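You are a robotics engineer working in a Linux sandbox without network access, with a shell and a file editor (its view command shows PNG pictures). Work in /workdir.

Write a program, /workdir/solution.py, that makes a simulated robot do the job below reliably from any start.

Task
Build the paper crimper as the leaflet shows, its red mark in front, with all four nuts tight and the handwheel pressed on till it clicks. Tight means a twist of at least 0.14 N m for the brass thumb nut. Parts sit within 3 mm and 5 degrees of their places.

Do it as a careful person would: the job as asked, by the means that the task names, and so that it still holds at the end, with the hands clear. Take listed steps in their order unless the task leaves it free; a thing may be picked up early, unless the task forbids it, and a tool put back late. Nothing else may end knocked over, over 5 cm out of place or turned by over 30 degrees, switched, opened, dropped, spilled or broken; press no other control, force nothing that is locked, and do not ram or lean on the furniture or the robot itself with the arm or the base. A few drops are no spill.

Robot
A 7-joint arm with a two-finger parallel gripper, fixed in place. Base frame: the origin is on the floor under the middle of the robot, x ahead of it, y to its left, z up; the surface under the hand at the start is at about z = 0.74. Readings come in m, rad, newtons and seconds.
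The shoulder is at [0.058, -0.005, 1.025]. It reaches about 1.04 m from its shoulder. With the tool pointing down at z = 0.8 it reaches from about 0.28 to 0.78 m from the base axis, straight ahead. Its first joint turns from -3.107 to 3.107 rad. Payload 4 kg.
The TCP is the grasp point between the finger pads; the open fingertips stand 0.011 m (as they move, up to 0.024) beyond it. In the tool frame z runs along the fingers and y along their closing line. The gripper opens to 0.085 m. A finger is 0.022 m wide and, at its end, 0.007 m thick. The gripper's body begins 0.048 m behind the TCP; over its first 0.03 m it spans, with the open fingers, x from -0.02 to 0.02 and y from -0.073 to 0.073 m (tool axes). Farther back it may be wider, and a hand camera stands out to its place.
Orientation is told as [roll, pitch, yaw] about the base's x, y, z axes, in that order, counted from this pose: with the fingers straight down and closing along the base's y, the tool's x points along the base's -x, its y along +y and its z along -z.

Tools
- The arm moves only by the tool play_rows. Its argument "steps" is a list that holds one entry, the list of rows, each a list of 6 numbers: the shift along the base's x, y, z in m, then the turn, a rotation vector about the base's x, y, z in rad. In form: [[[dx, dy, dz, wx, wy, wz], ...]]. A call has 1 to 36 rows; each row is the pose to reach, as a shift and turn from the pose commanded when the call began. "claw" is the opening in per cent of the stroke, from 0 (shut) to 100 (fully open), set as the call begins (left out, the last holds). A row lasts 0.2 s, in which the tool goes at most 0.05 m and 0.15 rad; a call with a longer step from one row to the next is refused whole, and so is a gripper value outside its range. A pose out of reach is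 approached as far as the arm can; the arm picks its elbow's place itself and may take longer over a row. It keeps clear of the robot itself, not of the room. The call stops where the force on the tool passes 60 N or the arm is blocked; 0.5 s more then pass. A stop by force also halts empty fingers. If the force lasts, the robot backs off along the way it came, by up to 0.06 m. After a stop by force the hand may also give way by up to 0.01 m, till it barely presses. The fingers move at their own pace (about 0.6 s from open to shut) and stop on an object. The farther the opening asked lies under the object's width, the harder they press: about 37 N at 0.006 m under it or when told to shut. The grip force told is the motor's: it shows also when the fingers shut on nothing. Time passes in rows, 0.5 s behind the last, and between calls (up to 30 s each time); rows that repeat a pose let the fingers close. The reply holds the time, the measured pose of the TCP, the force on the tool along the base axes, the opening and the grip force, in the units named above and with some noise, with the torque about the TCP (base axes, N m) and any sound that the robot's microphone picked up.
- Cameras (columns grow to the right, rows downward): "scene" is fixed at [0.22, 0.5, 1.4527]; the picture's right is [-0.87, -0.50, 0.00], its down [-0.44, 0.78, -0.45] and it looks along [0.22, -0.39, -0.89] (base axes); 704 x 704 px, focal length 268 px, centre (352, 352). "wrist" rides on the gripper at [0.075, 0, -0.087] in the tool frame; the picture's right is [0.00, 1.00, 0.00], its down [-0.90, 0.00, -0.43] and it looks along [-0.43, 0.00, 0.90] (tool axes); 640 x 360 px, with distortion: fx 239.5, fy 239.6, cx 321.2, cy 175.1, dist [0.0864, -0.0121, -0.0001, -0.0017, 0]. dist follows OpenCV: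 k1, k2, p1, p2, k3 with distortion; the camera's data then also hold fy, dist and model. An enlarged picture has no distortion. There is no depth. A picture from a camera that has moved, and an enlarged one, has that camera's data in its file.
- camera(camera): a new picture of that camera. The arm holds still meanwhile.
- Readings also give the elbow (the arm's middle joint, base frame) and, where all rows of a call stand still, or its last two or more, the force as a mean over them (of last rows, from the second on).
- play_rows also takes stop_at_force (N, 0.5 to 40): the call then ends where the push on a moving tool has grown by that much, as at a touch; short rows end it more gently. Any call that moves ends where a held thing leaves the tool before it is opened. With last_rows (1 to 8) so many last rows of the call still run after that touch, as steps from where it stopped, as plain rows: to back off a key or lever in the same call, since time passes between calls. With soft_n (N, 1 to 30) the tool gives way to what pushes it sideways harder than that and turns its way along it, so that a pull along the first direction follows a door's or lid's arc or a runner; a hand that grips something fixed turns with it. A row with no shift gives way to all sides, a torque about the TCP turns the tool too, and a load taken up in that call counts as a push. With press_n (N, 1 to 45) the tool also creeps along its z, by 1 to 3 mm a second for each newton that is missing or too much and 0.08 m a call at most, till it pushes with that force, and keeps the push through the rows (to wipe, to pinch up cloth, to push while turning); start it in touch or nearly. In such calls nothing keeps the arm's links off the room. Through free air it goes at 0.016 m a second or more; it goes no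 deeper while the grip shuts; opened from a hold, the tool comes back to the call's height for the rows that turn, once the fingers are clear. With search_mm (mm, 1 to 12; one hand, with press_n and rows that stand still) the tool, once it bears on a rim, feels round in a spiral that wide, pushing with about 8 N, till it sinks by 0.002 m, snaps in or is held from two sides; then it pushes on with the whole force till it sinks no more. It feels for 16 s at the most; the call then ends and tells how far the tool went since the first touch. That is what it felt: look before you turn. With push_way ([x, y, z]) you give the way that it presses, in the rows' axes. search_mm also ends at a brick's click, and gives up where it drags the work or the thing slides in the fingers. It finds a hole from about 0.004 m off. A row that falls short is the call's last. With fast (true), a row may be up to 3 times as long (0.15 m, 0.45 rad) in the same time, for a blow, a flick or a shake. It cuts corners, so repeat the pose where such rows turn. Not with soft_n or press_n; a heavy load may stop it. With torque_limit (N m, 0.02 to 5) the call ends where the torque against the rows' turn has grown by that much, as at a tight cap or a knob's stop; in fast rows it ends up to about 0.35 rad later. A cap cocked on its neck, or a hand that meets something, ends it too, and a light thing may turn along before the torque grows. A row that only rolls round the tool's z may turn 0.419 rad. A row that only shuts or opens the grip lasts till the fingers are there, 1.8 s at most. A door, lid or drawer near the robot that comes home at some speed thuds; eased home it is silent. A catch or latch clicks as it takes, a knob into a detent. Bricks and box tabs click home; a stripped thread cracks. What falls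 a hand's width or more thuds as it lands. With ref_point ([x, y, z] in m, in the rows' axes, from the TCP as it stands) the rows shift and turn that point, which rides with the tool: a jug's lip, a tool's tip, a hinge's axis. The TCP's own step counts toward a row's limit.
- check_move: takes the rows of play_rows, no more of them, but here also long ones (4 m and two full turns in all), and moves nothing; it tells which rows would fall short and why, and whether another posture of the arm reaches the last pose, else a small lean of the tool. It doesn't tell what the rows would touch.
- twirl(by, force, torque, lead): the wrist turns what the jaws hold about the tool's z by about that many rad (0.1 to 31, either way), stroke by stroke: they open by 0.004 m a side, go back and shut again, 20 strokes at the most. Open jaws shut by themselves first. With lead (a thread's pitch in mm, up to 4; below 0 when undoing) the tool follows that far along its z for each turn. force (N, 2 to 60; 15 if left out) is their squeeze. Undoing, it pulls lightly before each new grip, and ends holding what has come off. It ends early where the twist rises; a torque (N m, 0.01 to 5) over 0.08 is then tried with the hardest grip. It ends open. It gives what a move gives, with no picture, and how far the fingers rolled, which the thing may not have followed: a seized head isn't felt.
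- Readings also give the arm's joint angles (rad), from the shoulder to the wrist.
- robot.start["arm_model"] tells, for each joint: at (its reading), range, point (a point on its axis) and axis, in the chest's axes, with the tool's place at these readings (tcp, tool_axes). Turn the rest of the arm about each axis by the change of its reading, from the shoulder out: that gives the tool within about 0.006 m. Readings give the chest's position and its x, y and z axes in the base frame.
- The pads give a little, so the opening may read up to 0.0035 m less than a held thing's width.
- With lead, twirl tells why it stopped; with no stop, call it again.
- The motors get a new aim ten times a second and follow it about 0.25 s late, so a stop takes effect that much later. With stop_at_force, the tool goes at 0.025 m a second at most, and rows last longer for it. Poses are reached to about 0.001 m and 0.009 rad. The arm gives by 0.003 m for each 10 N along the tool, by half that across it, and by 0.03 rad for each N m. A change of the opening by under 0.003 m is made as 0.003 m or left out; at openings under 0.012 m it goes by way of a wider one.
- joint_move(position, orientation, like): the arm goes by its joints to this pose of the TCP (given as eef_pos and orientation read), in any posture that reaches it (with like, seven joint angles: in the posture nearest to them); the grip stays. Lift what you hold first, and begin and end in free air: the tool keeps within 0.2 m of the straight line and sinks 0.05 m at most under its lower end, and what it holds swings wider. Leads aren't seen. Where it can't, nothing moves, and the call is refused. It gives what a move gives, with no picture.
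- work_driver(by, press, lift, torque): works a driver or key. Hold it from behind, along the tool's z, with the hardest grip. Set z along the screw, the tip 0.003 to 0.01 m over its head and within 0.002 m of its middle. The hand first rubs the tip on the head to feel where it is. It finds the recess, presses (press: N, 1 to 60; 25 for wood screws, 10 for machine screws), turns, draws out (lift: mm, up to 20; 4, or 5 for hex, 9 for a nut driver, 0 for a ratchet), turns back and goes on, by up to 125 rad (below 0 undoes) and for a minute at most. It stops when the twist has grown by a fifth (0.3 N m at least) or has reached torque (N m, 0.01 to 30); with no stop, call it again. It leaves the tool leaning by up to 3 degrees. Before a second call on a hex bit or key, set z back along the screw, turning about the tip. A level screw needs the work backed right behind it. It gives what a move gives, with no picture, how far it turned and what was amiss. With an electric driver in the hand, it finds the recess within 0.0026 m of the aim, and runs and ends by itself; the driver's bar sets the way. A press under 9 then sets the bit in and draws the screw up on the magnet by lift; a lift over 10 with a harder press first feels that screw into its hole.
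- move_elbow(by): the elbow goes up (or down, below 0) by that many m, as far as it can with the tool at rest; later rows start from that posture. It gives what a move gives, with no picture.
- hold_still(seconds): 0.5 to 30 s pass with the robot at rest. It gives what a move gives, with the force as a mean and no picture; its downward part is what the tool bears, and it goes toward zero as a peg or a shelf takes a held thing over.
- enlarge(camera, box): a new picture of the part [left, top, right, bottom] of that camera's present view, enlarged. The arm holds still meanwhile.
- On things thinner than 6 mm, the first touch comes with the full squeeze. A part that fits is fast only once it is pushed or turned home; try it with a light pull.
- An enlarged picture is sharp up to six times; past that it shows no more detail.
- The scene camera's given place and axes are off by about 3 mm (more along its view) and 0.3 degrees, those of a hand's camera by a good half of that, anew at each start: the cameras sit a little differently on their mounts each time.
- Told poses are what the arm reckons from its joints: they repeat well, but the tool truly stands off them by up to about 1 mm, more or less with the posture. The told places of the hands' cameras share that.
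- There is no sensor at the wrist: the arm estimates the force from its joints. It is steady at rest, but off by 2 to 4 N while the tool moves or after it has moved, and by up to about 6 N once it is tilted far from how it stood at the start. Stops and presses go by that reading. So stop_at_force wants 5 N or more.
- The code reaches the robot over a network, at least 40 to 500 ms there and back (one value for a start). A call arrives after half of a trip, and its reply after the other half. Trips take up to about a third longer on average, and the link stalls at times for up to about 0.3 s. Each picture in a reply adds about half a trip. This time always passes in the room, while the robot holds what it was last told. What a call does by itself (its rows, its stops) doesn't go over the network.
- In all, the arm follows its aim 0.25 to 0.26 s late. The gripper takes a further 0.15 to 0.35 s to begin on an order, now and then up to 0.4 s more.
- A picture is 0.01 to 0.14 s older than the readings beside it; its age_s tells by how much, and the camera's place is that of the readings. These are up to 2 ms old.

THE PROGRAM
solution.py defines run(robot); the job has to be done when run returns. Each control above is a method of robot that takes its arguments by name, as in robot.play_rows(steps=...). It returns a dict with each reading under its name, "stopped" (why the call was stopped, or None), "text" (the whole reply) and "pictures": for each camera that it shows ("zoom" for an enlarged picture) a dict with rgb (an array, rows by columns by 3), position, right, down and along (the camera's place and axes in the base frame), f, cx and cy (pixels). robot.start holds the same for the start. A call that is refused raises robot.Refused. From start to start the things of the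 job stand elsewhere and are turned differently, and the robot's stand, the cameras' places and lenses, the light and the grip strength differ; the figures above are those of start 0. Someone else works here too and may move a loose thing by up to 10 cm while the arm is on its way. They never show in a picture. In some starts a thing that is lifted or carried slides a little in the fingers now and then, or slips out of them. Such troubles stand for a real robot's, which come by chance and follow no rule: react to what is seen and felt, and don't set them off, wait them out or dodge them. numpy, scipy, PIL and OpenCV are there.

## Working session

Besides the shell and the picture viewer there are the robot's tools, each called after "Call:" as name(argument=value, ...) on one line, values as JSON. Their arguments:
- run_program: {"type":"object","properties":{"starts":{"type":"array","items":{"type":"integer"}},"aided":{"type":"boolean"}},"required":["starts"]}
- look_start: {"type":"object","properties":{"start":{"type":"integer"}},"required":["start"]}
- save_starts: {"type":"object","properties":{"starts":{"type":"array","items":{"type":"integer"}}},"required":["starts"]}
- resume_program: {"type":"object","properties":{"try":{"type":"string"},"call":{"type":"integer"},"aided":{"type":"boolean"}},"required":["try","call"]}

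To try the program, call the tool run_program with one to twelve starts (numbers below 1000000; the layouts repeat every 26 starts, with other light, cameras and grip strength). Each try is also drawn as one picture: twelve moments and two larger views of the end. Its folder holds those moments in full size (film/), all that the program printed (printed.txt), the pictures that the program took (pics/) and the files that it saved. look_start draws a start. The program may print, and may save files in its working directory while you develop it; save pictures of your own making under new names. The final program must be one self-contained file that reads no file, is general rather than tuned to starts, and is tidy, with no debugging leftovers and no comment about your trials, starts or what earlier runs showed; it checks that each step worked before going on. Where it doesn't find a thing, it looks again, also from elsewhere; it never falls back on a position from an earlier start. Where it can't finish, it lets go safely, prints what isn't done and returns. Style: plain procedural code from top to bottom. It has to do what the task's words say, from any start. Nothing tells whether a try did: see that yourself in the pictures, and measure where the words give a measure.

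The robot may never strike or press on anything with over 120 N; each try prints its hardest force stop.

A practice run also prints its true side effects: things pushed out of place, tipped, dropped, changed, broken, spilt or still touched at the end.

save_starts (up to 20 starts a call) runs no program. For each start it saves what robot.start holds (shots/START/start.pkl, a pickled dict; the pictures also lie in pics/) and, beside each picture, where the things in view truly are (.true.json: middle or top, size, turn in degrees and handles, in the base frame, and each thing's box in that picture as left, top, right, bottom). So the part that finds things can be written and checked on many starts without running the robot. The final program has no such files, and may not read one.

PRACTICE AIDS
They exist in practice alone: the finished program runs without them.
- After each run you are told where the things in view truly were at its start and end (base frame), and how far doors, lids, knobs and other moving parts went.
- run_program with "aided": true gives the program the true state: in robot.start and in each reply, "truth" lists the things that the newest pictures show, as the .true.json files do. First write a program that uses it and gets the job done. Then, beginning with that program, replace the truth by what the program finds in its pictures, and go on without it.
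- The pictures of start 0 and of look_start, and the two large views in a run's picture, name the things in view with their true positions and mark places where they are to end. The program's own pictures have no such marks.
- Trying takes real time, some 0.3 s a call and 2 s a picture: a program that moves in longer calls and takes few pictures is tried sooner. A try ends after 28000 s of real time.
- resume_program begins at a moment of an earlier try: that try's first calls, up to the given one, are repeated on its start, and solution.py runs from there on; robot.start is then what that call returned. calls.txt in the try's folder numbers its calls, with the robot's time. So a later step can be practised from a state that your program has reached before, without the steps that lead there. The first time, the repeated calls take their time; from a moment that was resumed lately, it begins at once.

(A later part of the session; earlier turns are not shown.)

```bash
cd /workdir && cat src/e_look.py src/f_plan.py
```

```text
# ---------------------------------------------------------------- looking

ABOVE_FINGERS = [138, 0, 502, 205]
SURE = 0.45
STATIONS = [[(0, 135), (260, 135), (260, -60), (0, -60), (-260, -60), (-260, 135)],
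            [(-380, 220), (-380, 30), (-130, 40), (130, 40), (380, 30), (330, 220)]]
PAD_CORNERS = [((11, 0, -5), (11, 0, -37.5)), ((11, 6.6, -5), (11, 6.6, -37.5)), ((-11, 0, -5), (-11, 0, -37.5)),
               ((11, 0, -37.5), (11, 6.6, -37.5)), ((11, 0, -37.5), (-11, 0, -37.5)), ((6, 0, 0), (-6, 0, 0))]


def crimper(cell, base=None):
    """The base and the parts that are on it so far."""
    base = cell["base"] if base is None else base
    return [dict(kind="base", pose=base)] + [dict(kind=step["kind"], pose=base @ step["pose"]) for step in cell["built"]]


def solids_in(things):
    return [solid for thing in things for solid in solids_of(thing["kind"], thing["pose"])]


def shape_of(things):
    return dict(edges=np.vstack([placed_edges(SHAPES[thing["kind"]]["edges"], thing["pose"]) for thing in things]),
                solids=solids_in(things))


def wrist_view(cell, frame):
    picture = cell["robot"].enlarge(camera="wrist", box=frame)["pictures"]["zoom"]
    cell["tool"] = camera_pose(picture) @ inverse(cell["mount"])
    fingers = [solid for pose in finger_poses(cell["width"]) for solid in placed(FINGER, cell["tool"] @ pose)]
    return dict(make_view(picture, cell["correction"], fingers), cast=cell["cast"], tool=cell["tool"])


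def view_of(cell, points, margin):
    """An enlarged wrist picture of the points and a margin round them."""
    pixels, depth = project(dict(cell["lens"], camera=cell["tool"] @ cell["mount"]), points)
    margin = margin * cell["lens"]["f"] / np.median(depth)
    low, high = np.clip([pixels.min(axis=0) - margin, pixels.max(axis=0) + margin], 0, (640, 320))
    size = np.array([16, 9]) * np.clip(((high - low) / (16, 9)).max(), 6.7, 36)
    corner = np.clip((low + high - size) / 2, 0, (640, 360) - size)
    return wrist_view(cell, [int(v) for v in np.r_[corner, corner + size]])


def viewpoint(cell, target, distance, facing, ray=(0, -0.29, 1)):
    """A pose from which the wrist camera sees the target along its ray, as steeply as the arm can."""
    aim = cell["mount"] @ shift(distance * unit(np.array(ray)))
    tools = [tool_at((0, 0, 0), facing, -np.radians(lean) * Y) for lean in (10, 20, 0, 30, -10, 40)]
    tools = [shift(target - (tool @ aim)[:3, 3]) @ tool for tool in tools]
    return within_reach(cell, min(tools, key=lambda tool: max(6, reach_cost(cell, tool, 25))))


def best_sighting(view, kind, ground, extent, pitch, slack, reaches):
    found = [(SAME, 0)]
    for _, guess in sightings(view, kind, SAME, 180, ground, extent, pitch, 3):
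        pose, match = fit([view], SHAPES[kind], guess, slack, reaches=reaches)
        found.append((pose, match * colour_match(view, kind, pose)))
    return max(found, key=lambda pair: pair[1])


def find_mat(cell, picture):
    """Finds the mat and the base roughly in the scene picture; tells whether both showed."""
    view = make_view(picture)
    view["cast"] = colour_cast(view["image"], "cream")
    reaches = (12, 8, 6, 4, 3, 2, 2)
    mat, match = best_sighting(view, "mat", shift(TABLE_HEIGHT * Z), (1200, 1200), 8, (20, 20, 2, 0.2, 0.2, 5), reaches)
    if match < 0.2:
        return False
    cell["mat"] = mat @ turn(Z, 0 if mat[:2, 1] @ mat[:2, 3] > 0 else 180) @ shift(MAT[2] / 2 * Z)
    cell["base"], match = best_sighting(view, "base", cell["mat"], MAT[:2] / 2 + 80, 3, (8, 8, 2, 0.2, 0.2, 5), reaches[2:])
    cell["leaflet"] = find_leaflet(view, cell["mat"])
    return match > 0.2


def find_leaflet(view, mat):
    """The place behind the mat at which the leaflet's outline shows best."""
    field = cv2.GaussianBlur(np.dstack(edge_field(view["image"], 0.5, 0.02)), (0, 0), 1.0)
    edges = SHAPES["leaflet"]["edges"]
    spots = np.array(list(itertools.product(range(-160, 200, 6), range(172, 330, 5), [-MAT[2]])))
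    found = []
    for angle in range(-16, 17, 2):
        points = apply(mat, apply(turn(Z, angle), edges[:, :3]) + spots[:, None])
        pixels = project(view, points)[0]
        along = project(view, points + edges[:, 3:6] @ (mat @ turn(Z, angle))[:3, :3].T)[0] - pixels
        double = 2 * np.arctan2(along[..., 1], along[..., 0])
        score = (sample(field, pixels) * np.dstack([np.cos(double), np.sin(double)])).sum(2).mean(1)
        found.append((score.max(), mat @ shift(spots[score.argmax()]) @ turn(Z, angle)))
    return max(found, key=lambda pair: pair[0])[1]


def pads_shape(width):
    """The edges of the finger pads that the wrist camera sees, in the tool's frame."""
    ends = np.add(PAD_CORNERS, (0, width / 2, fingertip(width)))
    return dict(edges=np.vstack([line(*(pair * (1, side, 1)), X, -side * Y, spacing=1.5) for pair in ends for side in (-1, 1)]),
                solids=[])


def tool_as_seen(view, pads):
    """The tool's pose as the finger pads show it in the view."""
    tool, field = view["tool"], np.dstack(edge_field(view["image"], 2))
    points, _, along, _ = edges_in_sight(view, pads, tool, ())
    steps, found = np.arange(-7, 7.1, 0.3), []
    for depth in range(-12, 13):
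        offsets = np.array(list(itertools.product(steps, steps, [depth]))) @ view["camera"][:3, :3].T
        score = np.einsum("ijk,ik->j", sample(field, project(view, points[:, None] + offsets)[0]), doubled(along))
        found.append(fit([view], pads, tool, (5, 5, 5, 0.01, 0.01, 0.01), start=shift(offsets[score.argmax()]) @ tool, reaches=REACHES[-3:]))
    return max(found, key=lambda pair: pair[1])[0]


def solve_mount(cell, base_views, finger_view):
    """Corrects the wrist camera's place and the base's pose together; tells whether base and pads match."""
    base, pads, tool, finger_view = cell["base"], pads_shape(cell["width"]), finger_view["tool"], dict(finger_view, screens=[])
    correction = shift((tool - tool_as_seen(finger_view, pads))[:3, 3] @ finger_view["told"][:3, :3])
    prior = np.diag(np.r_[20, 20, 10, np.radians([0.1, 0.1, 10]), 1.5, 1.5, 3, np.radians([0.3, 0.3, 0.3])] ** -2.0)
    level = shift(base[:3, 3]) @ turn(Z, heading(base[:, 0]))
    for reach in (6, 6, 4) + REACHES + REACHES[-2:]:
        matrix, pull, weights = prior.copy(), prior @ np.r_[step_between(base, level), step_between(correction, SAME)], []
        for view, shape, pose, is_base in [(view, SHAPES["base"], base, 1) for view in base_views] + [(finger_view, pads, tool, 0)]:
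            view["camera"] = view["told"] @ correction
            points, ways, gaps, weight = match_edges(view, shape, pose, reach if is_base else 0.4)
            told = view["told"][:3, :3]
            rows = np.c_[is_base * ways, is_base * np.cross(points - base[:3, 3], ways),
                         -ways @ told, -np.cross(points - view["camera"][:3, 3], ways) @ told]
            trust = weight / edge_noise(view, pose, max(reach, 1.5) if is_base else 0.3) ** 2
            matrix += rows.T @ (rows * trust[:, None])
            pull += rows.T @ (trust * gaps)
            weights.append(weight)
        step = np.linalg.solve(matrix, pull)
        base, correction = nudged(base, step[:6]), nudged(correction, step[6:])
    cell.update(base=shift(base[:3, 3]) @ turn(Z, heading(base[:, 0])), correction=correction)
    log("calibration", np.concatenate(weights[:-1]).mean(), weights[-1].mean())  # DEV
    return np.concatenate(weights[:-1]).mean() > 0.45 and weights[-1].mean() > 0.62


def with_mark_in_front(views, base):
    """The base's pose, turned round if the red mark shows on its other side."""
    mark = np.array([[(x, -70, 0) for x in range(-25, 26, 5)]])

    def redness(pose):
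        return np.mean([tint_of(sample(view["image"], project(view, apply(pose, mark))[0]))[..., 0] for view in views])

    return max((base, base @ turn(Z, 180)), key=redness)


def calibrate(cell, views, finger_view):
    slack = (8, 8, 5, 0.1, 0.1, 2)
    guesses = likely_poses(views[1], SHAPES["base"], cell["base"], slack, 30, turns=12)
    rough, _ = max((fit(views, SHAPES["base"], guess, slack, reaches=(6, 4, 3, 2, 1.5, 1.5)) for guess in guesses),
                   key=lambda pair: pair[1])
    cell["base"] = with_mark_in_front(views, rough)
    matches = solve_mount(cell, views, finger_view)
    rise = cell["base"][2, 3] - PLATE[2] - cell["mat"][2, 3]
    cell["mat"] = shift(rise * Z) @ shift(cell["mat"][:3, 3]) @ turn(Z, heading(cell["mat"][:, 0]))
    cell["leaflet"] = shift(rise * Z) @ cell["leaflet"]
    spots = np.array([[(x, y, 0) for x in range(-340, 341, 20) for y in range(-140, 141, 20)]])
    spots = apply(cell["mat"], spots[:, distances(apply(cell["mat"], spots[0]), solids_of("base", cell["base"])) > 20])
    colours = [sample(view["image"], pixels)[inside(view, pixels)] for view in views for pixels in [project(view, spots)[0]]]
    cell["cast"] = colour_cast(np.vstack(colours), "mat")
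    return matches


def floor_under(cell, points):
    """The height of the plate, the mat or the table, whichever lies under each point."""
    height = np.full(np.shape(points)[:-1], cell["mat"][2, 3] - MAT[2])
    for frame, size in ((cell["mat"], MAT), (cell["base"], PLATE)):
        height = np.where((np.abs(apply(inverse(frame), points)[..., :2]) < size[:2] / 2).all(axis=-1), frame[2, 3], height)
    return height


def levelled(kind, pose):
    """The pose tipped into the nearest way in which the thing can lie on a level surface."""
    up = pose[2, :3]
    ups = [sign * axis for axis in (X, Y, Z) for sign in (-1, 1)]
    if "round" in SHAPES[kind]:
        ups = [Z, -Z, unit(up * (1, 1, 0))]
    nearest = pose[:3, :3] @ max(ups, key=lambda axis: axis @ up)
    return nudged(pose, np.r_[0, 0, 0, unit(np.cross(nearest, Z)) * np.radians(angle_between(nearest, Z))])


def unspun(kind, pose):
    """A round thing that lies is spun about its axis till its x points down."""
    if "round" in SHAPES[kind] and abs(pose[2, 2]) < 0.9:
        return pose @ turn(Z, heading(-pose[2, :2]))
    return pose


def along_sight(view, pose, rise):
    """The pose shifted along the line of sight till it is that much higher."""
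    ray = pose[:3, 3] - view["camera"][:3, 3]
    return shift(ray * rise / ray[2]) @ pose


def locate(cell, view, kind, guess, screens):
    """The thing as it shows at about the guess; lying level on the floor, unless another pose matches clearly better."""
    shape = SHAPES[kind]
    free, _ = fit([view], shape, guess, (4, 4, 3, 10, 10, 8), screens=screens, reaches=REACHES[2:])
    free = right_way_round(view, kind, free, screens)
    level = resting(kind, levelled(kind, free), floor_under(cell, free[:3, 3]) + shape.get("perch", 0))
    level = along_sight(view, shift((free - level)[2, 3] * Z) @ level, (level - free)[2, 3])
    level, _ = fit([view], shape, level, (3, 3, 0.03, 0.01, 0.01, 5), screens=screens, reaches=REACHES[2:])
    corners = corners_of(solids_of(kind, free))
    floor = floor_under(cell, corners)
    clearance = corners[:, 2].min() - floor.max()
    free = along_sight(view, free, max(0, -clearance) if np.ptp(floor) == 0 else 0)
    things = [dict(kind=kind, pose=unspun(kind, pose), score=evidence(view, kind, pose, screens)) for pose in (level, free)]
    things[1]["score"] -= 0.1 * (clearance > 8)
    return things[0] if things[0]["score"] > things[1]["score"] - (0.03 if np.ptp(floor) else 0.12) else things[1]


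def overlap(a, b):
    """Whether two things seen would take up the same room."""
    if np.linalg.norm(a["pose"][:3, 3] - b["pose"][:3, 3]) > 230:
        return False
    for one, other in ((a, b), (b, a)):
        core = 0.7 * SHAPES[one["kind"]]["edges"][::3, :3] * np.array([[[0.0]], [[0.5]], [[1.0]]])
        if distances(apply(one["pose"], core.reshape(-1, 3)), solids_of(other["kind"], other["pose"])).min() < 0:
            return True
    return False


def identify(cell, view, kind, guess, span, screens, enough):
    """The thing as it shows within the span round the guess, with the evidence for it as its score."""
    shape = SHAPES[kind]
    best = locate(cell, view, kind, guess, screens)
    if best["score"] < enough or "ends differ" in shape:
        slack, axes = ((0, 0, 0, 0, 0, 6), SAME) if "round" in shape else ((0, 0, 0, 20, 8, 4), guess)
        for pose, handicap in [(guess, 0), (guess @ OVERTURNED, 0.03)][:1 + ("ends differ" in shape)]:
            for start in likely_poses(view, shape, pose, slack, span, axes, screens, 12 if "round" in shape else 50):
                thing = locate(cell, view, kind, start, screens)
                best = thing if thing["score"] - handicap > best["score"] else best
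    return best


def things_in(cell, views, wanted):
    """The loose things that the views show best, at most the wanted number of each kind."""
    taken, things = crimper(cell), []
    screens = solids_in(taken)
    for kind, count in wanted.items():
        found = []
        for rest, period in SHAPES[kind]["rests"]:
            guesses = [(score, guess, view) for view in views for score, guess in
                       sightings(view, kind, rest, period, cell["mat"], MAT[:2] / 2 + 170, SHAPES[kind]["pitch"])]
            for _, guess, view in sorted(guesses, key=lambda entry: -entry[0])[:4 * count + 4]:
                guess = along_sight(view, guess, floor_under(cell, guess[:3, 3]) - cell["mat"][2, 3])
                sure = [thing for thing in found if thing["score"] > SURE]
                if any(overlap(dict(kind=kind, pose=guess), other) for other in taken + things + sure):
                    continue
                if len(sure) < count and colour_match(view, kind, guess, screens) > 0.3:
                    thing = identify(cell, view, kind, guess, 20 if "roller" in kind else 10, screens, 0.65)
                    pixels = project(view, apply(thing["pose"], SHAPES[kind]["edges"][:, :3]))[0]
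                    thing["score"] *= inside(view, pixels).mean()
                    rivals = [other for other in found if overlap(thing, other)]
                    if (thing["score"] > max([0.3] + [rival["score"] for rival in rivals])
                            and not any(overlap(thing, other) for other in taken + things)):
                        found = [other for other in found if not overlap(thing, other)] + [thing]
            if sum(thing["score"] > SURE for thing in found) >= count:
                break
        things += sorted(found, key=lambda thing: -thing["score"])[:count]
    return things


def get_bearings(cell, sweep):
    """Finds the mat, the leaflet and the base, and the wrist camera's true place on the hand.

    The arm is first swung aside by the sweep, if it may hide them.
    """
    if sweep:
        play(cell, [turn(Z, angle) @ cell["tool"] for angle in np.linspace(0, sweep, 30)])
    if not find_mat(cell, cell["robot"].camera(camera="scene")["pictures"]["scene"]):
        raise Trouble("the mat and the base were not found")
    middle, side, views = cell["base"][:3, 3], np.copysign(1, cell["last_joint"]), []
    for angle, distance in ((80, 285), (0, 250), (-80, 285)):
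        travel(cell, viewpoint(cell, middle, distance, heading(middle) + side * angle), STROKE)
        views.append(wrist_view(cell, ABOVE_FINGERS))
    travel(cell, viewpoint(cell, middle, 270, heading(middle), (0, 0.2, 1)), 40)
    pads = np.vstack([apply(cell["tool"] @ pose, FINGER[0][0]) for pose in finger_poses(cell["width"])])
    if not calibrate(cell, views, view_of(cell, pads, 4)):
        raise Trouble("the base was not found")


def base_in(cell, views):
    """The base as the views show it at its last place or, failing that, near it; and how well it matches."""
    before, whole = cell["base"], shape_of(crimper(cell, SAME))

    def refined(guess):
        guess = guess @ turn(Z, 0 if guess[:, 0] @ before[:, 0] > 0 else 180)
        guess, _ = fit(views, whole, guess, (8, 8, 0.1, 0.01, 0.01, 3), reaches=(8, 6, 4, 3, 2))
        return fit(views, SHAPES["base"], guess, (2, 2, 0.1, 0.01, 0.01, 1), screens=solids_in(crimper(cell, guess)[1:]),
                   reaches=REACHES[2:-2])

    found = [refined(before)]
    for view in views if found[0][1] < 0.35 else []:
        found += [refined(pose) for _, pose in sightings(view, "base", SAME, 180, cell["mat"], MAT[:2] / 2 + 120, 2.5, 3)]
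        found += [refined(along_sight(view, pose, (before - pose)[2, 3])) for span in (40, 110)
                  for pose in likely_poses(view, whole, before, (0, 0, 0, 0, 0, span / 8), span, turns=20, most=2)]
    return max(found, key=lambda pair: pair[1])


def find_base(cell):
    """Finds the base afresh, wherever nearby it may have been pushed."""
    for distance in (360, 300, 320):
        before, views = cell["base"], []
        for angle in (-50, 50):
            travel(cell, viewpoint(cell, before[:3, 3], distance, heading(before[:, 3]) + angle))
            views.append(wrist_view(cell, ABOVE_FINGERS))
            if cell["held"]:
                views[-1]["screens"] += solids_of(cell["held"]["kind"], held_pose(cell))
        cell["base"], match = base_in(cell, views)
        for view in views: show(view, "refind", [("base", cell["base"])], solids_in(crimper(cell)[1:]), f"{match:.2f} change {step_between(before, cell['base'])}")  # DEV
        if match > 0.21 and np.linalg.norm((cell["base"] - before)[:3, 3]) < 15:
            return
    raise Trouble("the base was not found again")


def holders_of(thing):
    """The cradles of a roller or the chocks of the wheel, as they stand at the start."""
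    if "roller" in thing["kind"]:
        boxes = [box((0, -13, z - 6), (17, 13, z + 6)) for z in (-73, 73)]
    elif thing["kind"] == "handwheel":
        boxes = [box((13, y - 5, -9), (25, y + 5, 9)) for y in (-25, 25)]
    else:
        boxes = []
    return placed(boxes, thing["pose"])


def unbuilt(cell, kind):
    return KIT[kind] - sum(step["kind"] == kind for step in cell["built"])


def all_lie_loose(cell, kind):
    return sum(thing["kind"] == kind and thing["score"] > 0.35 for thing in cell["loose"]) == unbuilt(cell, kind)


def survey(cell):
    """Looks all over the mat and round it, and from further off too while a part is missing."""
    wanted, views = {kind: unbuilt(cell, kind) for kind in KIT if unbuilt(cell, kind)}, []
    for stations in STATIONS:
        for x, y in stations:
            travel(cell, viewpoint(cell, apply(cell["mat"], (x, y, 0)), 350, heading(cell["mat"][:, 1])), STROKE)
            views.append(wrist_view(cell, ABOVE_FINGERS))
        mat, match = fit(views, SHAPES["mat"], cell["mat"] @ shift(-MAT[2] / 2 * Z), (6, 6, 0.01, 0.001, 0.001, 1),
                         reaches=(10, 8, 6, 4, 3, 2, 1.5, 1))
        if match > 0.3:
            cell["mat"] = mat @ shift(MAT[2] / 2 * Z)
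        cell["loose"] = things_in(cell, views, wanted)
        if all(all_lie_loose(cell, kind) for kind in wanted):
            break
    if cell["holders"] is None:
        cell["holders"] = [solid for thing in cell["loose"] for solid in holders_of(thing)]


# ---------------------------------------------------------------- the leaflet's steps
# entry: how far before its place a part first meets the crimper. way: how it goes on from there.
# catch: over what distance it may then catch. thread: how much of the way it has to be screwed.
# anchor: the part that it goes onto, if not the base.

def step_for(name, kind, pose, entry, **more):
    return dict(dict(name=name, kind=kind, pose=pose, entry=entry, way=-Z, catch=5, thread=0, anchor=None), **more)


SIDES = {"left": -1, "right": 1}
ENDS = {"front": -1, "rear": 1}
FRONT_TABLE = step_for("front feed table", "feed table", shift(0, -44, 20.5), PIN_TOP)
GOLD_ROLLER = step_for("gold roller", "gold roller", shift(0, 0, 58.5) @ ON_END, 21)
STEPS = [
    *(step_for(f"lower {side} block", "bearing block", shift(75 * x, 0, 16) @ turn(Z, 90), 86, catch=18)
      for side, x in SIDES.items()),
    step_for("silver roller", "silver roller", shift(0, 0, 26.5) @ ON_END, 21),
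    FRONT_TABLE,
    step_for("rear feed table", "feed table", shift(0, 44, 20.5), PIN_TOP),
    *(step_for(f"upper {side} block", "bearing block", shift(75 * x, 0, 48) @ turn(Z, 90), 54, catch=18)
      for side, x in SIDES.items()),
    GOLD_ROLLER,
    *(step_for(f"{side} cap", "bearing cap", shift(75 * x, 0, 68) @ turn(Z, 90), 22, catch=18)
      for side, x in SIDES.items()),
    *(step_for(f"{end} {side} nut", "thumb nut", shift(75 * x, 24 * y, 77.5), 14, thread=6)
      for side, x in SIDES.items() for end, y in ENDS.items()),
    step_for("handwheel", "handwheel", shift(105, 0, 58.5) @ ON_END, 14, way=-X, anchor=GOLD_ROLLER),
    *(step_for(f"{side} peg", "guide peg", shift(42 * x, -44, 48), 12, anchor=FRONT_TABLE) for side, x in SIDES.items()),
]


# ---------------------------------------------------------------- choosing a grasp
# A hold: the turns about the part's z from closing along its y, the width, half the size of what
# the pads touch, the points aimed at, how far the fingertips go past them, and a cost.

STEEPEST = 62
ALL_ROUND = range(0, 360, 15)
MIDDLE = [(0, 0, 0)]
HOLDS = {
    "bearing block": [((0, 180), 16, (35, 16), MIDDLE, (0, -5), 0),
                      ((90, 270), 70, (8, 16), [(0, 0, 0), (0, 0, 8)], (5, 2, -1), 1.5)],
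    "bearing cap": [((90, 270), 70, (8, 4), MIDDLE, (2.5, 1, 0, -1, -2, -3.5, -5), 0),
                    ((0, 180), 16, (35, 4), [(0, 0, 0), (-27, 0, 0), (27, 0, 0)], (2.5, 1, -1, -3), 1.5)],
    "feed table": [((0, 180), 40, (58, 20.5), MIDDLE, (-6, -11, -13.5), 0)],
    "silver roller": [(ALL_ROUND, 31, (0, 66), MIDDLE, (8, 5), 0)],
    "gold roller": [(ALL_ROUND, 31, (0, 66), MIDDLE, (8, 5), 0)],
    "thumb nut": [(ALL_ROUND, 22, (0, 5.5), MIDDLE, (2.5, 0, -2.5), 0)],
    "handwheel": [(ALL_ROUND, 50, (0, 7), MIDDLE, (8, 5, 2), 0)],
    "guide peg": [(ALL_ROUND, 14, (0, 7), [(0, 0, 0), (0, 0, 3)], (4.5, 2, 0), 0),
                  (ALL_ROUND, 14, (0, 7), [(0, 0, -6)], (0, -1.5, -3), 1)],
}


@functools.lru_cache
def grasps(kind):
    """Every way to hold a part: the tool's pose in the part's frame, the width, and a cost."""
    found = []
    for angles, width, (x, z), aims, pasts, cost in HOLDS[kind]:
        face = np.array(list(itertools.product(np.linspace(-x, x, 15), [0], np.linspace(-z, z, 15))))
        spins = [turn(Z, angle) for angle in angles]
        for aim, past, lean in itertools.product(aims, pasts, range(0, 360, 5)):
            tool = shift(aim) @ turn(Y, lean) @ OVERTURNED @ shift((past - fingertip(width)) * Z)
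            touched = apply(inverse(tool), face)
            bite = min(16, fingertip(width) - touched[np.abs(touched[:, 0]) < 10, 2].min())
            if bite > 3.5:
                found += [dict(grasp=spin @ tool, width=width, cost=cost + 12 / bite) for spin in spins]
    return found


def alike_poses(kind, pose):
    """The poses in which the part would look the same."""
    spins = [turn(Z, angle) for angle in (ALL_ROUND if "round" in SHAPES[kind] else (0, 180))]
    flips = [SAME] if kind == "bearing block" or "ends differ" in SHAPES[kind] else [SAME, OVERTURNED]
    return [pose @ flip @ spin for flip in flips for spin in spins]


def obstacles(cell, but=None):
    leaflet = [(corners, planes - (0, 0, 0, 10)) for corners, planes in solids_of("leaflet", cell["leaflet"])]
    return solids_in(crimper(cell) + [thing for thing in cell["loose"] if thing is not but]) + cell["holders"] + leaflet


def room_cost(cell, tool, width, gaps, solids, least):
    """How cramped the hand is at the pose, with the best of the gaps beside the part; and that gap."""
    tool = within_reach(cell, tool)
    shut = apply(tool, hand_points(width))
    options = [(np.inf, None)]
    for gap in gaps:
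        points = np.vstack([shut, apply(tool, hand_points(min(STROKE, width + gap)))])
        low = points[points[:, 2] < cell["base"][2, 3] + 2]
        if (low[:, 2] - floor_under(cell, low) < 1).any():
            continue
        points = np.vstack([points, points[points[:, 2] < cell["base"][2, 3] + STUD_TOP] + 12 * Z])
        room = distances(points, solids, 10.0).min()
        if room > least:
            options.append((6 / (room + 1 - least) + 6 / gap, gap))
        if room == 10:
            break
    return min(options, key=lambda option: option[0])


def near(solids, point):
    return [solid for solid in solids if distances(point[None], [solid], 250.0)[0] < 250]


def tilt_cost(tools):
    tilt = np.degrees(np.arccos(np.clip(-tools[..., 2, 2], -1, 1)))
    return np.where(tilt <= STEEPEST, (tilt / 22) ** 2 + tilt / 30, np.inf)


def best_goal(cell, option, goals, solids, known):
    """Of the goals the one to which a part so held is best brought: the cost, the goal, the gap to let go."""
    best = np.inf, None, None
    tools = np.array(goals) @ option["grasp"]
    for goal, tool, cost in zip(goals, tools, tilt_cost(tools)):
        if cost < best[0]:
            facts = known.setdefault((tool.round(2) + 0.0).tobytes(), {})
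            if "reach" not in facts:
                facts["reach"] = reach_cost(cell, tool, 3)
            if cost + facts["reach"] + 2 < best[0]:
                if "room" not in facts:
                    facts["room"], facts["gap"] = room_cost(cell, tool, option["width"], (8, 4), solids, 0.2)
                best = min(best, (cost + facts["reach"] + facts["room"], goal, facts["gap"]), key=lambda entry: entry[0])
    return best


def clear_of_floor(cell, tools, widths):
    """For which of the tool's poses the corners of the fingertips stay off the floor."""
    clear = np.ones(len(tools), bool)
    for x, y in itertools.product((-11, 11), (-0.5, 0.5)):
        corners = np.einsum("nij,nj->ni", tools[:, :3], np.c_[0 * widths + x, y * widths, fingertip(widths), 0 * widths + 1])
        clear &= corners[:, 2] > floor_under(cell, corners)
    return clear


def plan_for(cell, thing, start, goals, most_lean, limit=40):
    """A good way to take the thing from the start to one of the goals; None if all cost over the limit."""
    solids = obstacles(cell, thing)
    here, there = near(solids, start[:3, 3]), near(solids, goals[0][:3, 3])
    options = grasps(thing["kind"])
    tools, widths, costs = (np.array([option[key] for option in options]) for key in ("grasp", "width", "cost"))
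    least_after = np.min([tilt_cost(goal @ tools) for goal in goals], axis=0)
    least_before = np.where(clear_of_floor(cell, start @ tools, widths), tilt_cost(start @ tools) + costs, np.inf)
    best, known = None, {}
    for rank, i in enumerate(np.argsort(least_before + least_after)):
        if least_before[i] + least_after[i] + 3 + (rank / 300 if best else 0) >= limit:
            break
        before = least_before[i] + reach_cost(cell, start @ tools[i], most_lean)
        if before + least_after[i] + 2.5 < limit:
            after, goal, release = best_goal(cell, options[i], goals, there, known)
            if before + after + 1.2 < limit:
                cost, gap = room_cost(cell, start @ tools[i], options[i]["width"], (14, 7), here, 1.0)
                if before + after + cost < limit:
                    limit = before + after + cost
                    best = dict(options[i], thing=thing, cost=limit, goal=goal, gap=gap, release=release)
    return best


def free_spot(cell, thing):
    """A place where the mat is clear and handy."""
    spots = apply(cell["mat"], list(itertools.product(range(-290, 291, 10), range(-90, 91, 10), [6])))
    room = distances(spots, obstacles(cell, thing), 120.0)
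    return spots[np.argmax(room - 0.2 * np.abs(np.linalg.norm(spots[:, :2], axis=1) - 540))]


def by_way_of_mat(cell, thing, seats, limit):
    """A way to set the thing down so that it can be taken to a seat from there for less than the limit.

    One that leans on something may be set down as it leans, to settle by itself.
    """
    kind, spot, height = thing["kind"], shift(free_spot(cell, thing)), cell["mat"][2, 3]
    for rest, period in SHAPES[kind]["rests"][:2] + [(shift(-thing["pose"][:3, 3]) @ thing["pose"], 360)]:
        stops = [alike_poses(kind, resting(kind, spot @ turn(Z, angle) @ rest, height)) for angle in range(0, period, 30)]
        while stops:
            plan = plan_for(cell, thing, thing["pose"], sum(stops, []), 14, 50)
            if not plan:
                break
            if plan_for(cell, thing, resting(kind, levelled(kind, plan["goal"]), height), seats, 3, limit):
                return plan
            stops = [poses for poses in stops if not any(pose is plan["goal"] for pose in poses)]
    return None


def choose_plan(cell, step, thing):
    """How to get the thing onto the crimper: at once, or by first setting it down nearby."""
    seats = alike_poses(step["kind"], shift(step["thread"] * Z) @ cell["base"] @ step["pose"])
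    direct = plan_for(cell, thing, thing["pose"], seats, 3)
    detour = None
    if not direct or direct["cost"] > 18:
        detour = by_way_of_mat(cell, thing, seats, direct["cost"] - 8 if direct else 36)
    return dict(detour or direct, direct=not detour) if detour or direct else None
```

```bash
cd /workdir && cat src/g_pick.py src/h_put.py src/i_run.py
```

```text
# ---------------------------------------------------------------- picking up and setting down

SQUEEZE = 8


def look_closely(cell, thing, span):
    """Measures a loose thing from where the hand is; it may have toppled since it was last seen."""
    kind, screens = thing["kind"], solids_in(crimper(cell) + [other for other in cell["loose"] if other is not thing])
    view = view_of(cell, corners_of(solids_of(kind, thing["pose"]) + solids_of(kind, thing["pose"] @ OVERTURNED)), span + 4)
    seen = identify(cell, view, kind, thing["pose"], span, screens, 0.7)
    if seen["score"] < 0.5:
        nearby = [other for other in things_in(cell, [view], {kind: 1}) if np.linalg.norm((other["pose"] - thing["pose"])[:3, 3]) < 25]
        seen = max([seen] + nearby, key=lambda other: other["score"] + 0.1 * (other is seen))
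    show(view, "look", [(seen["kind"], seen["pose"])], screens, f"{seen['score']:.2f} moved {step_between(thing['pose'], seen['pose'])[:3]}")  # DEV
    if seen["score"] < 0.27:
        raise Trouble(f"the {kind} is not where it was")
    thing.update(seen)


def between_pads(kind, grip):
    """A part's pose in the hand once the pads have squared it up and centred it."""
    across = grip[1, :3]
    if "round" in SHAPES[kind]:
        square = unit(across * (1, 1, 0))
    else:
        square = np.round(across)
    square = grip[:3, :3] @ square
    return nudged(grip, np.r_[0, -grip[1, 3], 0, np.cross(square, Y)])


def pick_up(cell, plan):
    """Takes the plan's thing; gives False, with the hand above it, if it no longer lies as planned."""
    thing, width, planned = plan["thing"], plan["width"], plan["thing"]["pose"]
    opening = min(STROKE, width + plan["gap"])
    grasp = within_reach(cell, planned @ plan["grasp"])
    top = corners_of(solids_of(thing["kind"], planned))[:, 2].max()
    back = (top + 22 - apply(grasp, fingertip(opening) * Z)[2]) / -grasp[2, 2]
    travel(cell, within_reach(cell, grasp @ shift(-back * Z)), opening)
    look_closely(cell, thing, 6)
    change = step_between(planned, thing["pose"])
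    if "round" in SHAPES[thing["kind"]]:
        change[3:] = unit(np.cross(planned[:3, 2], thing["pose"][:3, 2])) * np.radians(angle_between(planned[:3, 2], thing["pose"][:3, 2]))
    if np.linalg.norm(change[:3]) > 4 or np.linalg.norm(change[3:]) > 0.2:
        return False
    thing["pose"] = nudged(planned, change)
    grasp = within_reach(cell, thing["pose"] @ plan["grasp"])
    for left, pace in ((back - 16, 5), (4, 4), (0, 2)):
        if not feel_to(cell, grasp @ shift(-left * Z), pace, 10) and not is_at(cell, grasp, 2.5):
            raise Trouble(f"the fingers met something on the way to the {thing['kind']}")
    grip = between_pads(thing["kind"], inverse(cell["tool"]) @ thing["pose"])
    set_opening(cell, width - SQUEEZE)
    cell["held"] = dict(kind=thing["kind"], grip=grip, width=width, origin=thing["pose"])
    if not holding(cell):
        raise Trouble(f"the fingers missed the {thing['kind']}")
    cell["loose"] = [other for other in cell["loose"] if other is not thing]
    if not feel_to(cell, shift(thing.get("way out", 15 * Z)) @ cell["tool"], 5, 20):
        raise Trouble(f"the {thing['kind']} did not come free")
    return True


def measure_grip(cell):
    """Looks at the part in the hand and tells how surely it showed; a slide is believed the less, the longer."""
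    kind = cell["held"]["kind"]
    if not holding(cell):
        raise Trouble(f"the {kind} slipped out of the fingers")
    view = view_of(cell, corners_of(solids_of(kind, held_pose(cell))), 12)
    shape, tool, guess, slack = SHAPES[kind], cell["tool"], held_pose(cell), (3, 0.2, 3, 0.3, 10, 0.3)
    poses = [fit([view], shape, guess, (0.6, 0.2, 0.3, 0.3, 1, 0.3), tool, reaches=REACHES[4:])[0]]
    for start in [shift(-sag * Z) @ guess for sag in (0, 5, 10)] + likely_poses(view, shape, guess, slack, 10, tool, turns=24):
        poses.append(fit([view], shape, guess, slack, tool, start=start, reaches=REACHES[1:])[0])
    slides = [np.linalg.norm(step_between(guess, pose) * (1, 1, 1, 20, 20, 20)) for pose in poses]
    scores = [edge_evidence(view, kind, pose) - 0.07 * np.sqrt(min(slide, 5)) for pose, slide in zip(poses, slides)]
    pose = poses[np.argmax(scores)]
    show(view, "grip", [(kind, pose)], (), f"{max(scores):.2f} #{np.argmax(scores)} change {step_between(cell['held']['grip'], inverse(tool) @ pose) * (1, 1, 1, 57.3, 57.3, 57.3)}")  # DEV
    cell["held"]["grip"] = inverse(tool) @ pose
    return max(scores)


def let_go(cell, gap):
    """Opens the fingers by the gap and draws them back off the part."""
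    part = dict(kind=cell["held"]["kind"], pose=held_pose(cell), score=1.0)
    set_opening(cell, cell["held"]["width"] + gap)
    cell["held"] = None
    draw_back(cell)
    return part


def set_down(cell, goal):
    travel(cell, within_reach(cell, shift(20 * Z) @ goal @ inverse(cell["held"]["grip"])))
    measure_grip(cell)
    tool = goal @ inverse(cell["held"]["grip"])
    if feel_to(cell, shift(3 * Z) @ tool, 5, 8):
        feel_to(cell, shift(-1 * Z) @ tool, 1, 5)
    cell["loose"].append(let_go(cell, 10))


def roominess(cell, thing):
    return distances(apply(thing["pose"], SHAPES[thing["kind"]]["edges"][::4, :3]), obstacles(cell, thing)).min()


def fetch(cell, step, things):
    """Picks up one of the things, held so that it can be put on; gives the plan for that."""
    for thing in sorted(things, key=lambda thing: -roominess(cell, thing) - 50 * (thing["score"] > SURE)):
        for _ in range(6):
            spot = thing["pose"][:3, 3]
            travel(cell, raised(cell, viewpoint(cell, spot, 200, heading(spot), (0, -0.15, 1))), STROKE)
            look_closely(cell, thing, 10)
            plan = choose_plan(cell, step, thing)
            log("plan", plan and {k: v for k, v in plan.items() if k in ("width", "cost", "gap", "release", "direct")})  # DEV
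            if not plan:
                break
            if pick_up(cell, plan):
                if plan["direct"]:
                    return plan
                set_down(cell, plan["goal"])
                thing = cell["loose"][-1]
    raise Trouble(f"no {step['kind']} was found that the hand can take")


# ---------------------------------------------------------------- putting parts on
# A seat is the pose on the base that the held part is to take.

TWIST = 0.2  # N m, with a margin over what counts as tight
TWIRL = 7.8  # rad that a nut is turned before the hand is centred on it again
PITCH = 1


def tool_for(cell, step, seat, left):
    """The tool's pose when the held part has so far left to go to its seat."""
    return cell["base"] @ shift(-left * step["way"]) @ seat @ inverse(cell["held"]["grip"])


def left_to_go(cell, step, seat):
    return (seat - inverse(cell["base"]) @ held_pose(cell))[:3, 3] @ step["way"]


def bring(cell, step, seat, left, pace, force):
    goal = tool_for(cell, step, seat, left)
    return feel_to(cell, goal, pace, force, pivot=(goal @ cell["held"]["grip"])[:3, 3])


def measure_seat(cell, step, seat):
    """Looks past the held part at what it goes onto; gives the seat as that shows it, if it does."""
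    above = raised(cell, tool_for(cell, step, seat, step["entry"] + 10))
    inward = np.copysign(60, above[:3, 1] @ (cell["base"] - above)[:3, 3])
    travel(cell, within_reach(cell, raised(cell, above @ shift(-45, inward, 0))))
    anchor, spot = step["anchor"], seat[:3, 3] - step["entry"] * step["way"]
    posts = [foot + height * Z for feet, height in ((STUDS, STUD_TOP), (PINS, PIN_TOP)) for foot in feet]
    posts = sorted(posts, key=lambda post: np.linalg.norm(post - spot))[:4]
    view = view_of(cell, apply(cell["base"], posts + [spot, spot * (1, 1, 0)]), 14)
    held, parts = solids_of(cell["held"]["kind"], held_pose(cell)), crimper(cell)
    screens = held + solids_in(parts[1:])
    base, match = fit([view], SHAPES["base"], cell["base"], (0.7, 0.7, 0.4, 0.01, 0.01, 0.2), screens=screens, reaches=REACHES[2:])
    show(view, "base", [("base", base)], screens, f"{match:.2f} change {step_between(cell['base'], base) * (1, 1, 1, 57.3, 57.3, 57.3)}")  # DEV
    if anchor:
        view = view_of(cell, apply(base, [spot - 12 * Z]), 30)
        screens = held + solids_in(part for part, built in zip(parts[1:], cell["built"]) if built is not anchor)
        pose, second = fit([view], SHAPES[anchor["kind"]], base @ anchor["pose"], (0.5, 0.5, 0.05, 0.01, 0.01, 0.2),
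                           screens=screens, reaches=REACHES[3:])
        show(view, "anchor", [(anchor["kind"], pose)], screens, f"{second:.2f} change {step_between(base @ anchor['pose'], pose) * (1, 1, 1, 57.3, 57.3, 57.3)}")  # DEV
        seat = shift(apply(inverse(base) @ pose @ inverse(anchor["pose"]), step["pose"][:3, 3]) - seat[:3, 3]) @ seat
        match = max(match, second - 0.15)
    if match < 0.25:
        return None
    cell["base"] = base
    return seat


def line_up(cell, step, seat):
    """Brings the held part to just before where it meets the crimper."""
    entry = step["entry"]
    travel(cell, within_reach(cell, raised(cell, tool_for(cell, step, seat, entry + 10))))
    if measure_grip(cell) < 0.3:
        raise Trouble(f"the {step['kind']} sits askew in the fingers")
    if room_cost(cell, tool_for(cell, step, seat, step["thread"]), cell["held"]["width"], [4], obstacles(cell), -1.5)[1] is None:
        raise Trouble(f"the {step['kind']} has slid too far in the fingers")
    if np.linalg.norm((tool_for(cell, step, seat, entry + 10) - cell["tool"])[:3, 3]) > 12:
        if not bring(cell, step, seat, entry + 10, 5, 10):
            raise Trouble(f"something is in the way of the {step['name']}")
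        measure_grip(cell)
    for left in (entry + 5, entry + 1.5):
        bring(cell, step, seat, left, 2, 8)
    log("lined up", (inverse(cell["base"]) @ held_pose(cell) - seat)[:3, 3])  # DEV


def wiggle(cell, step, seat):
    """Circles and twists a part that has caught, pressing it on lightly."""
    left, poses = left_to_go(cell, step, seat), []
    for i, spoke in enumerate(np.tile(spokes(step["way"], 7), (5, 1))):
        off = shift((0.7 + 0.045 * i) * spoke) @ seat @ turn(step["way"] @ seat[:3, :3], 1.3 * np.sin(1.45 * i))
        poses.append(tool_for(cell, step, off, left - min(1.6, 0.4 * (i + 1))))
    play(cell, [within_reach(cell, pose) for pose in poses + [tool_for(cell, step, seat, left - 1.6)]])


def feel_for_hole(cell, step, seat):
    """Has the arm feel round with a part that has caught, and push it on when it sinks."""
    play(cell, [cell["tool"]] * 2, press_n=10, search_mm=2.5, push_way=(cell["base"][:3, :3] @ step["way"]).tolist())


def slide_on(cell, step, seat):
    """Slides the lined-up part on, slowly where it may catch; tells whether it went all the way."""
    free, end = step["entry"] - step["catch"], step["thread"]
    stages = [(free + 7, 1.2, 8), (free, 1, 8), (end + 4, 4, 12), (end - 5, 0.8, 6)]
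    for remedy in (None, wiggle, feel_for_hole, wiggle, feel_for_hole):
        if remedy:
            remedy(cell, step, seat)
        for left, pace, force in stages:
            if left < left_to_go(cell, step, seat) - 2:
                if not bring(cell, step, seat, left, pace, force) or left_to_go(cell, step, seat) > left + 2.5:
                    break
        log("left", left_to_go(cell, step, seat), (inverse(cell["base"]) @ held_pose(cell) - seat)[:3, 3], cell["force"])  # DEV
        if not holding(cell) or left_to_go(cell, step, seat) < end + 3.5:
            return holding(cell) and left_to_go(cell, step, seat) > end - 3.5
    return False


def press_home(cell, step, seat):
    """Presses the wheel on, harder each time; tells whether it has clicked or withstands a light pull."""
    for force in (10, 16, 22):
        if not clicked(cell):
            bring(cell, step, seat, -2 - force / 2.5, 0.5, force)
    return clicked(cell) or not bring(cell, step, seat, 6, 1, 7)


def clicked(cell):
    return any("snap" in sound or "click" in sound for sound in cell["heard"])


def put_on(cell, step, plan):
    seat = shift(-step["thread"] * Z) @ inverse(cell["base"]) @ plan["goal"]
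    for _ in range(3):
        measured = measure_seat(cell, step, seat)
        if measured is None:
            find_base(cell)
            continue
        line_up(cell, step, measured)
        cell["heard"] = []
        if slide_on(cell, step, measured) and (step["kind"] != "handwheel" or press_home(cell, step, measured)):
            cell["wheel fast"] = step["kind"] == "handwheel"
            let_go(cell, plan["release"])
            return
        if not holding(cell) or not bring(cell, step, measured, step["entry"] + 10, 4, 20):
            break
    raise Trouble(f"the {step['name']} did not go on")


def find_on_crimper(cell, step):
    """The step's part as it shows best at its place or on the way there; None if it doesn't show."""
    kind, screens, found = step["kind"], solids_in(crimper(cell)), []
    seat, way = cell["base"] @ step["pose"], cell["base"][:3, :3] @ step["way"]
    for angle in (None, -50, 50):
        if angle:
            travel(cell, raised(cell, viewpoint(cell, seat[:3, 3], 220, heading(seat[:, 3]) + angle)), STROKE)
        corners = corners_of(solids_of(kind, seat))
        view = view_of(cell, np.vstack([corners, corners - (step["entry"] if angle else step["thread"]) * way]), 10)
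        for left in range(0, int(step["entry"]) + 1, 3):
            pose, _ = fit([view], SHAPES[kind], shift(-left * way) @ seat, (0.6, 0.6, 1, 1, 1, 1), screens=screens, reaches=REACHES[3:])
            pose = right_way_round(view, kind, pose, screens)
            score = evidence(view, kind, pose, screens) - 0.1 * (left > step["thread"])
            left = (seat - pose)[:3, 3] @ way
            found.append({"kind": kind, "pose": pose, "score": score, "left": left, "way out": (left - step["entry"] - 5) * way})
        part = max(found, key=lambda part: part["score"])
        show(view, "check", [(kind, part["pose"])], screens, f"{part['score']:.2f} left {part['left']:.1f} off {step_between(seat, part['pose']) * (1, 1, 1, 57.3, 57.3, 57.3)} {np.array([p['score'] for p in found[-1 - int(step['entry']) // 3:]])}")  # DEV
        if part["score"] > SURE:
            break
    return part if part["score"] > 0.2 else None


def is_on(cell, step, part):
    if not part or part["pose"][:, 2] @ (cell["base"] @ step["pose"])[:, 2] < 0:
        return False
    return part["left"] < step["thread"] + 4 and (step["kind"] != "handwheel" or cell["wheel fast"])


def tighten(cell, step):
    """Stands the hand upright round the nut on its stud and turns it till the twist is reached.

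    A stop that comes before the end of the thread counts only if it comes twice running.
    """
    middle = apply(cell["base"], step["pose"][:3, 3] + (fingertip(22) - 0.5) * Z)
    travel(cell, within_reach(cell, tool_at(middle + 22 * Z, stance(cell, cell["tool"])[0])), 32)
    stops = []
    for count in range(1, 13):
        upright = tool_at(middle, stance(cell, cell["tool"], cell["last_joint"])[0])
        if not feel_to(cell, upright, 2, 8) and not is_at(cell, upright, 2.5):
            raise Trouble(f"the fingers met something on the way to the {step['name']}")
        stops.append(command(cell, "twirl", by=TWIRL, lead=PITCH, force=15, torque=TWIST) or "")
        log("twirl", stops[-1], cell["robot"].last["text"].splitlines()[12:15], "off", cell["tool"][:3, 3] - middle)  # DEV
        if stops[-1] and (count * TWIRL / (2 * np.pi) * PITCH > step["thread"] or any(stops[-2:-1])):
            break
    draw_back(cell)
    nut = find_on_crimper(cell, step)
    if "torque asked" not in stops[-1] or not nut or nut["left"] > 3:
        raise Trouble(f"the {step['name']} is not tight")


# ---------------------------------------------------------------- the job

def new_cell(robot):
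    start = robot.start
    wrist = start["pictures"]["wrist"]
    cell = dict(robot=robot, held=None, built=[], loose=[], holders=None, heard=[], correction=SAME, cast=np.zeros(2),
                shoulder=1000 * np.add(start["arm_model"]["point"][1], start["chest position"]),
                lens=dict(f=wrist["f"], centre=np.array([wrist["cx"], wrist["cy"]])))
    cell["wheel fast"] = False
    take_in(cell, start)
    cell["mount"] = inverse(cell["tool"]) @ camera_pose(wrist)
    return cell


def free_hand(cell):
    """Empties and raises the hand after a mishap; a part that it still holds is put back."""
    if holding(cell) and feel_to(cell, raised(cell, cell["tool"]), 5, 20):
        try:
            set_down(cell, cell["held"]["origin"])
        except Trouble:
            if holding(cell):
                feel_to(cell, shift(-150 * Z) @ cell["tool"], 3, 6)
    cell["held"] = None
    if cell["width"] < STROKE - 2:
        set_opening(cell, cell["width"] + 8)
    if raised(cell, cell["tool"])[2, 3] > cell["tool"][2, 3] + 1:
        feel_to(cell, cell["tool"] @ shift(-20 * Z), 5, 15)
        feel_to(cell, raised(cell, cell["tool"]), 5, 20)


def attempt(cell, step, afresh):
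    """One try at a step; afresh, it first looks where everything now is."""
    part = None
    if afresh:
        free_hand(cell)
        find_base(cell)
        part = find_on_crimper(cell, step)
    if (afresh and not (part and part["score"] > SURE)) or not cell["loose"]:
        survey(cell)
        part = None if all_lie_loose(cell, step["kind"]) else part
        for t in cell["loose"]: log("   ", t["kind"], ps(t["pose"]), round(t["score"], 2))  # DEV
    if not is_on(cell, step, part):
        things = [part] if part else [thing for thing in cell["loose"] if thing["kind"] == step["kind"]]
        put_on(cell, step, fetch(cell, step, things))
        part = find_on_crimper(cell, step)
        if not is_on(cell, step, part):
            raise Trouble(f"the {step['name']} is not in its place")
    if step["thread"]:
        tighten(cell, step)


def persist(action, ways):
    """Tries the action in one way after the other till it goes through."""
    for way in ways:
        try:
            return action(way)
        except (Trouble, ValueError, cv2.error) as trouble:
            mishap = trouble
            print("TROUBLE", len(CELL[0]['built']), trouble if isinstance(trouble, Trouble) else _tb.format_exc()); checkpoint(CELL[0], f"{len(CELL[0]['built'])}t{CELL[0]['robot'].n}")  # DEV
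    raise Trouble(mishap)


def run(robot):
    robot = Spy(robot)  # DEV
    cell = new_cell(robot)
    CELL[0] = cell  # DEV
    try:
        persist(functools.partial(get_bearings, cell), (0, -60, 110, -50))
        for step in STEPS:
            checkpoint(cell, len(cell["built"])); log("=====", step["name"])  # DEV
            persist(functools.partial(attempt, cell, step), [False] + [True] * 6)
            cell["built"].append(step)
        print("The paper crimper is built.")
    except Trouble as trouble:
        print(f"Stopped because {trouble}. Not done:", ", ".join(step["name"] for step in STEPS[len(cell["built"]):]))
    if "base" in cell:
        with contextlib.suppress(Trouble):
            free_hand(cell)
            play(cell, leg(cell, cell["tool"], within_reach(cell, shift(80 * Z) @ cell["tool"])))
```

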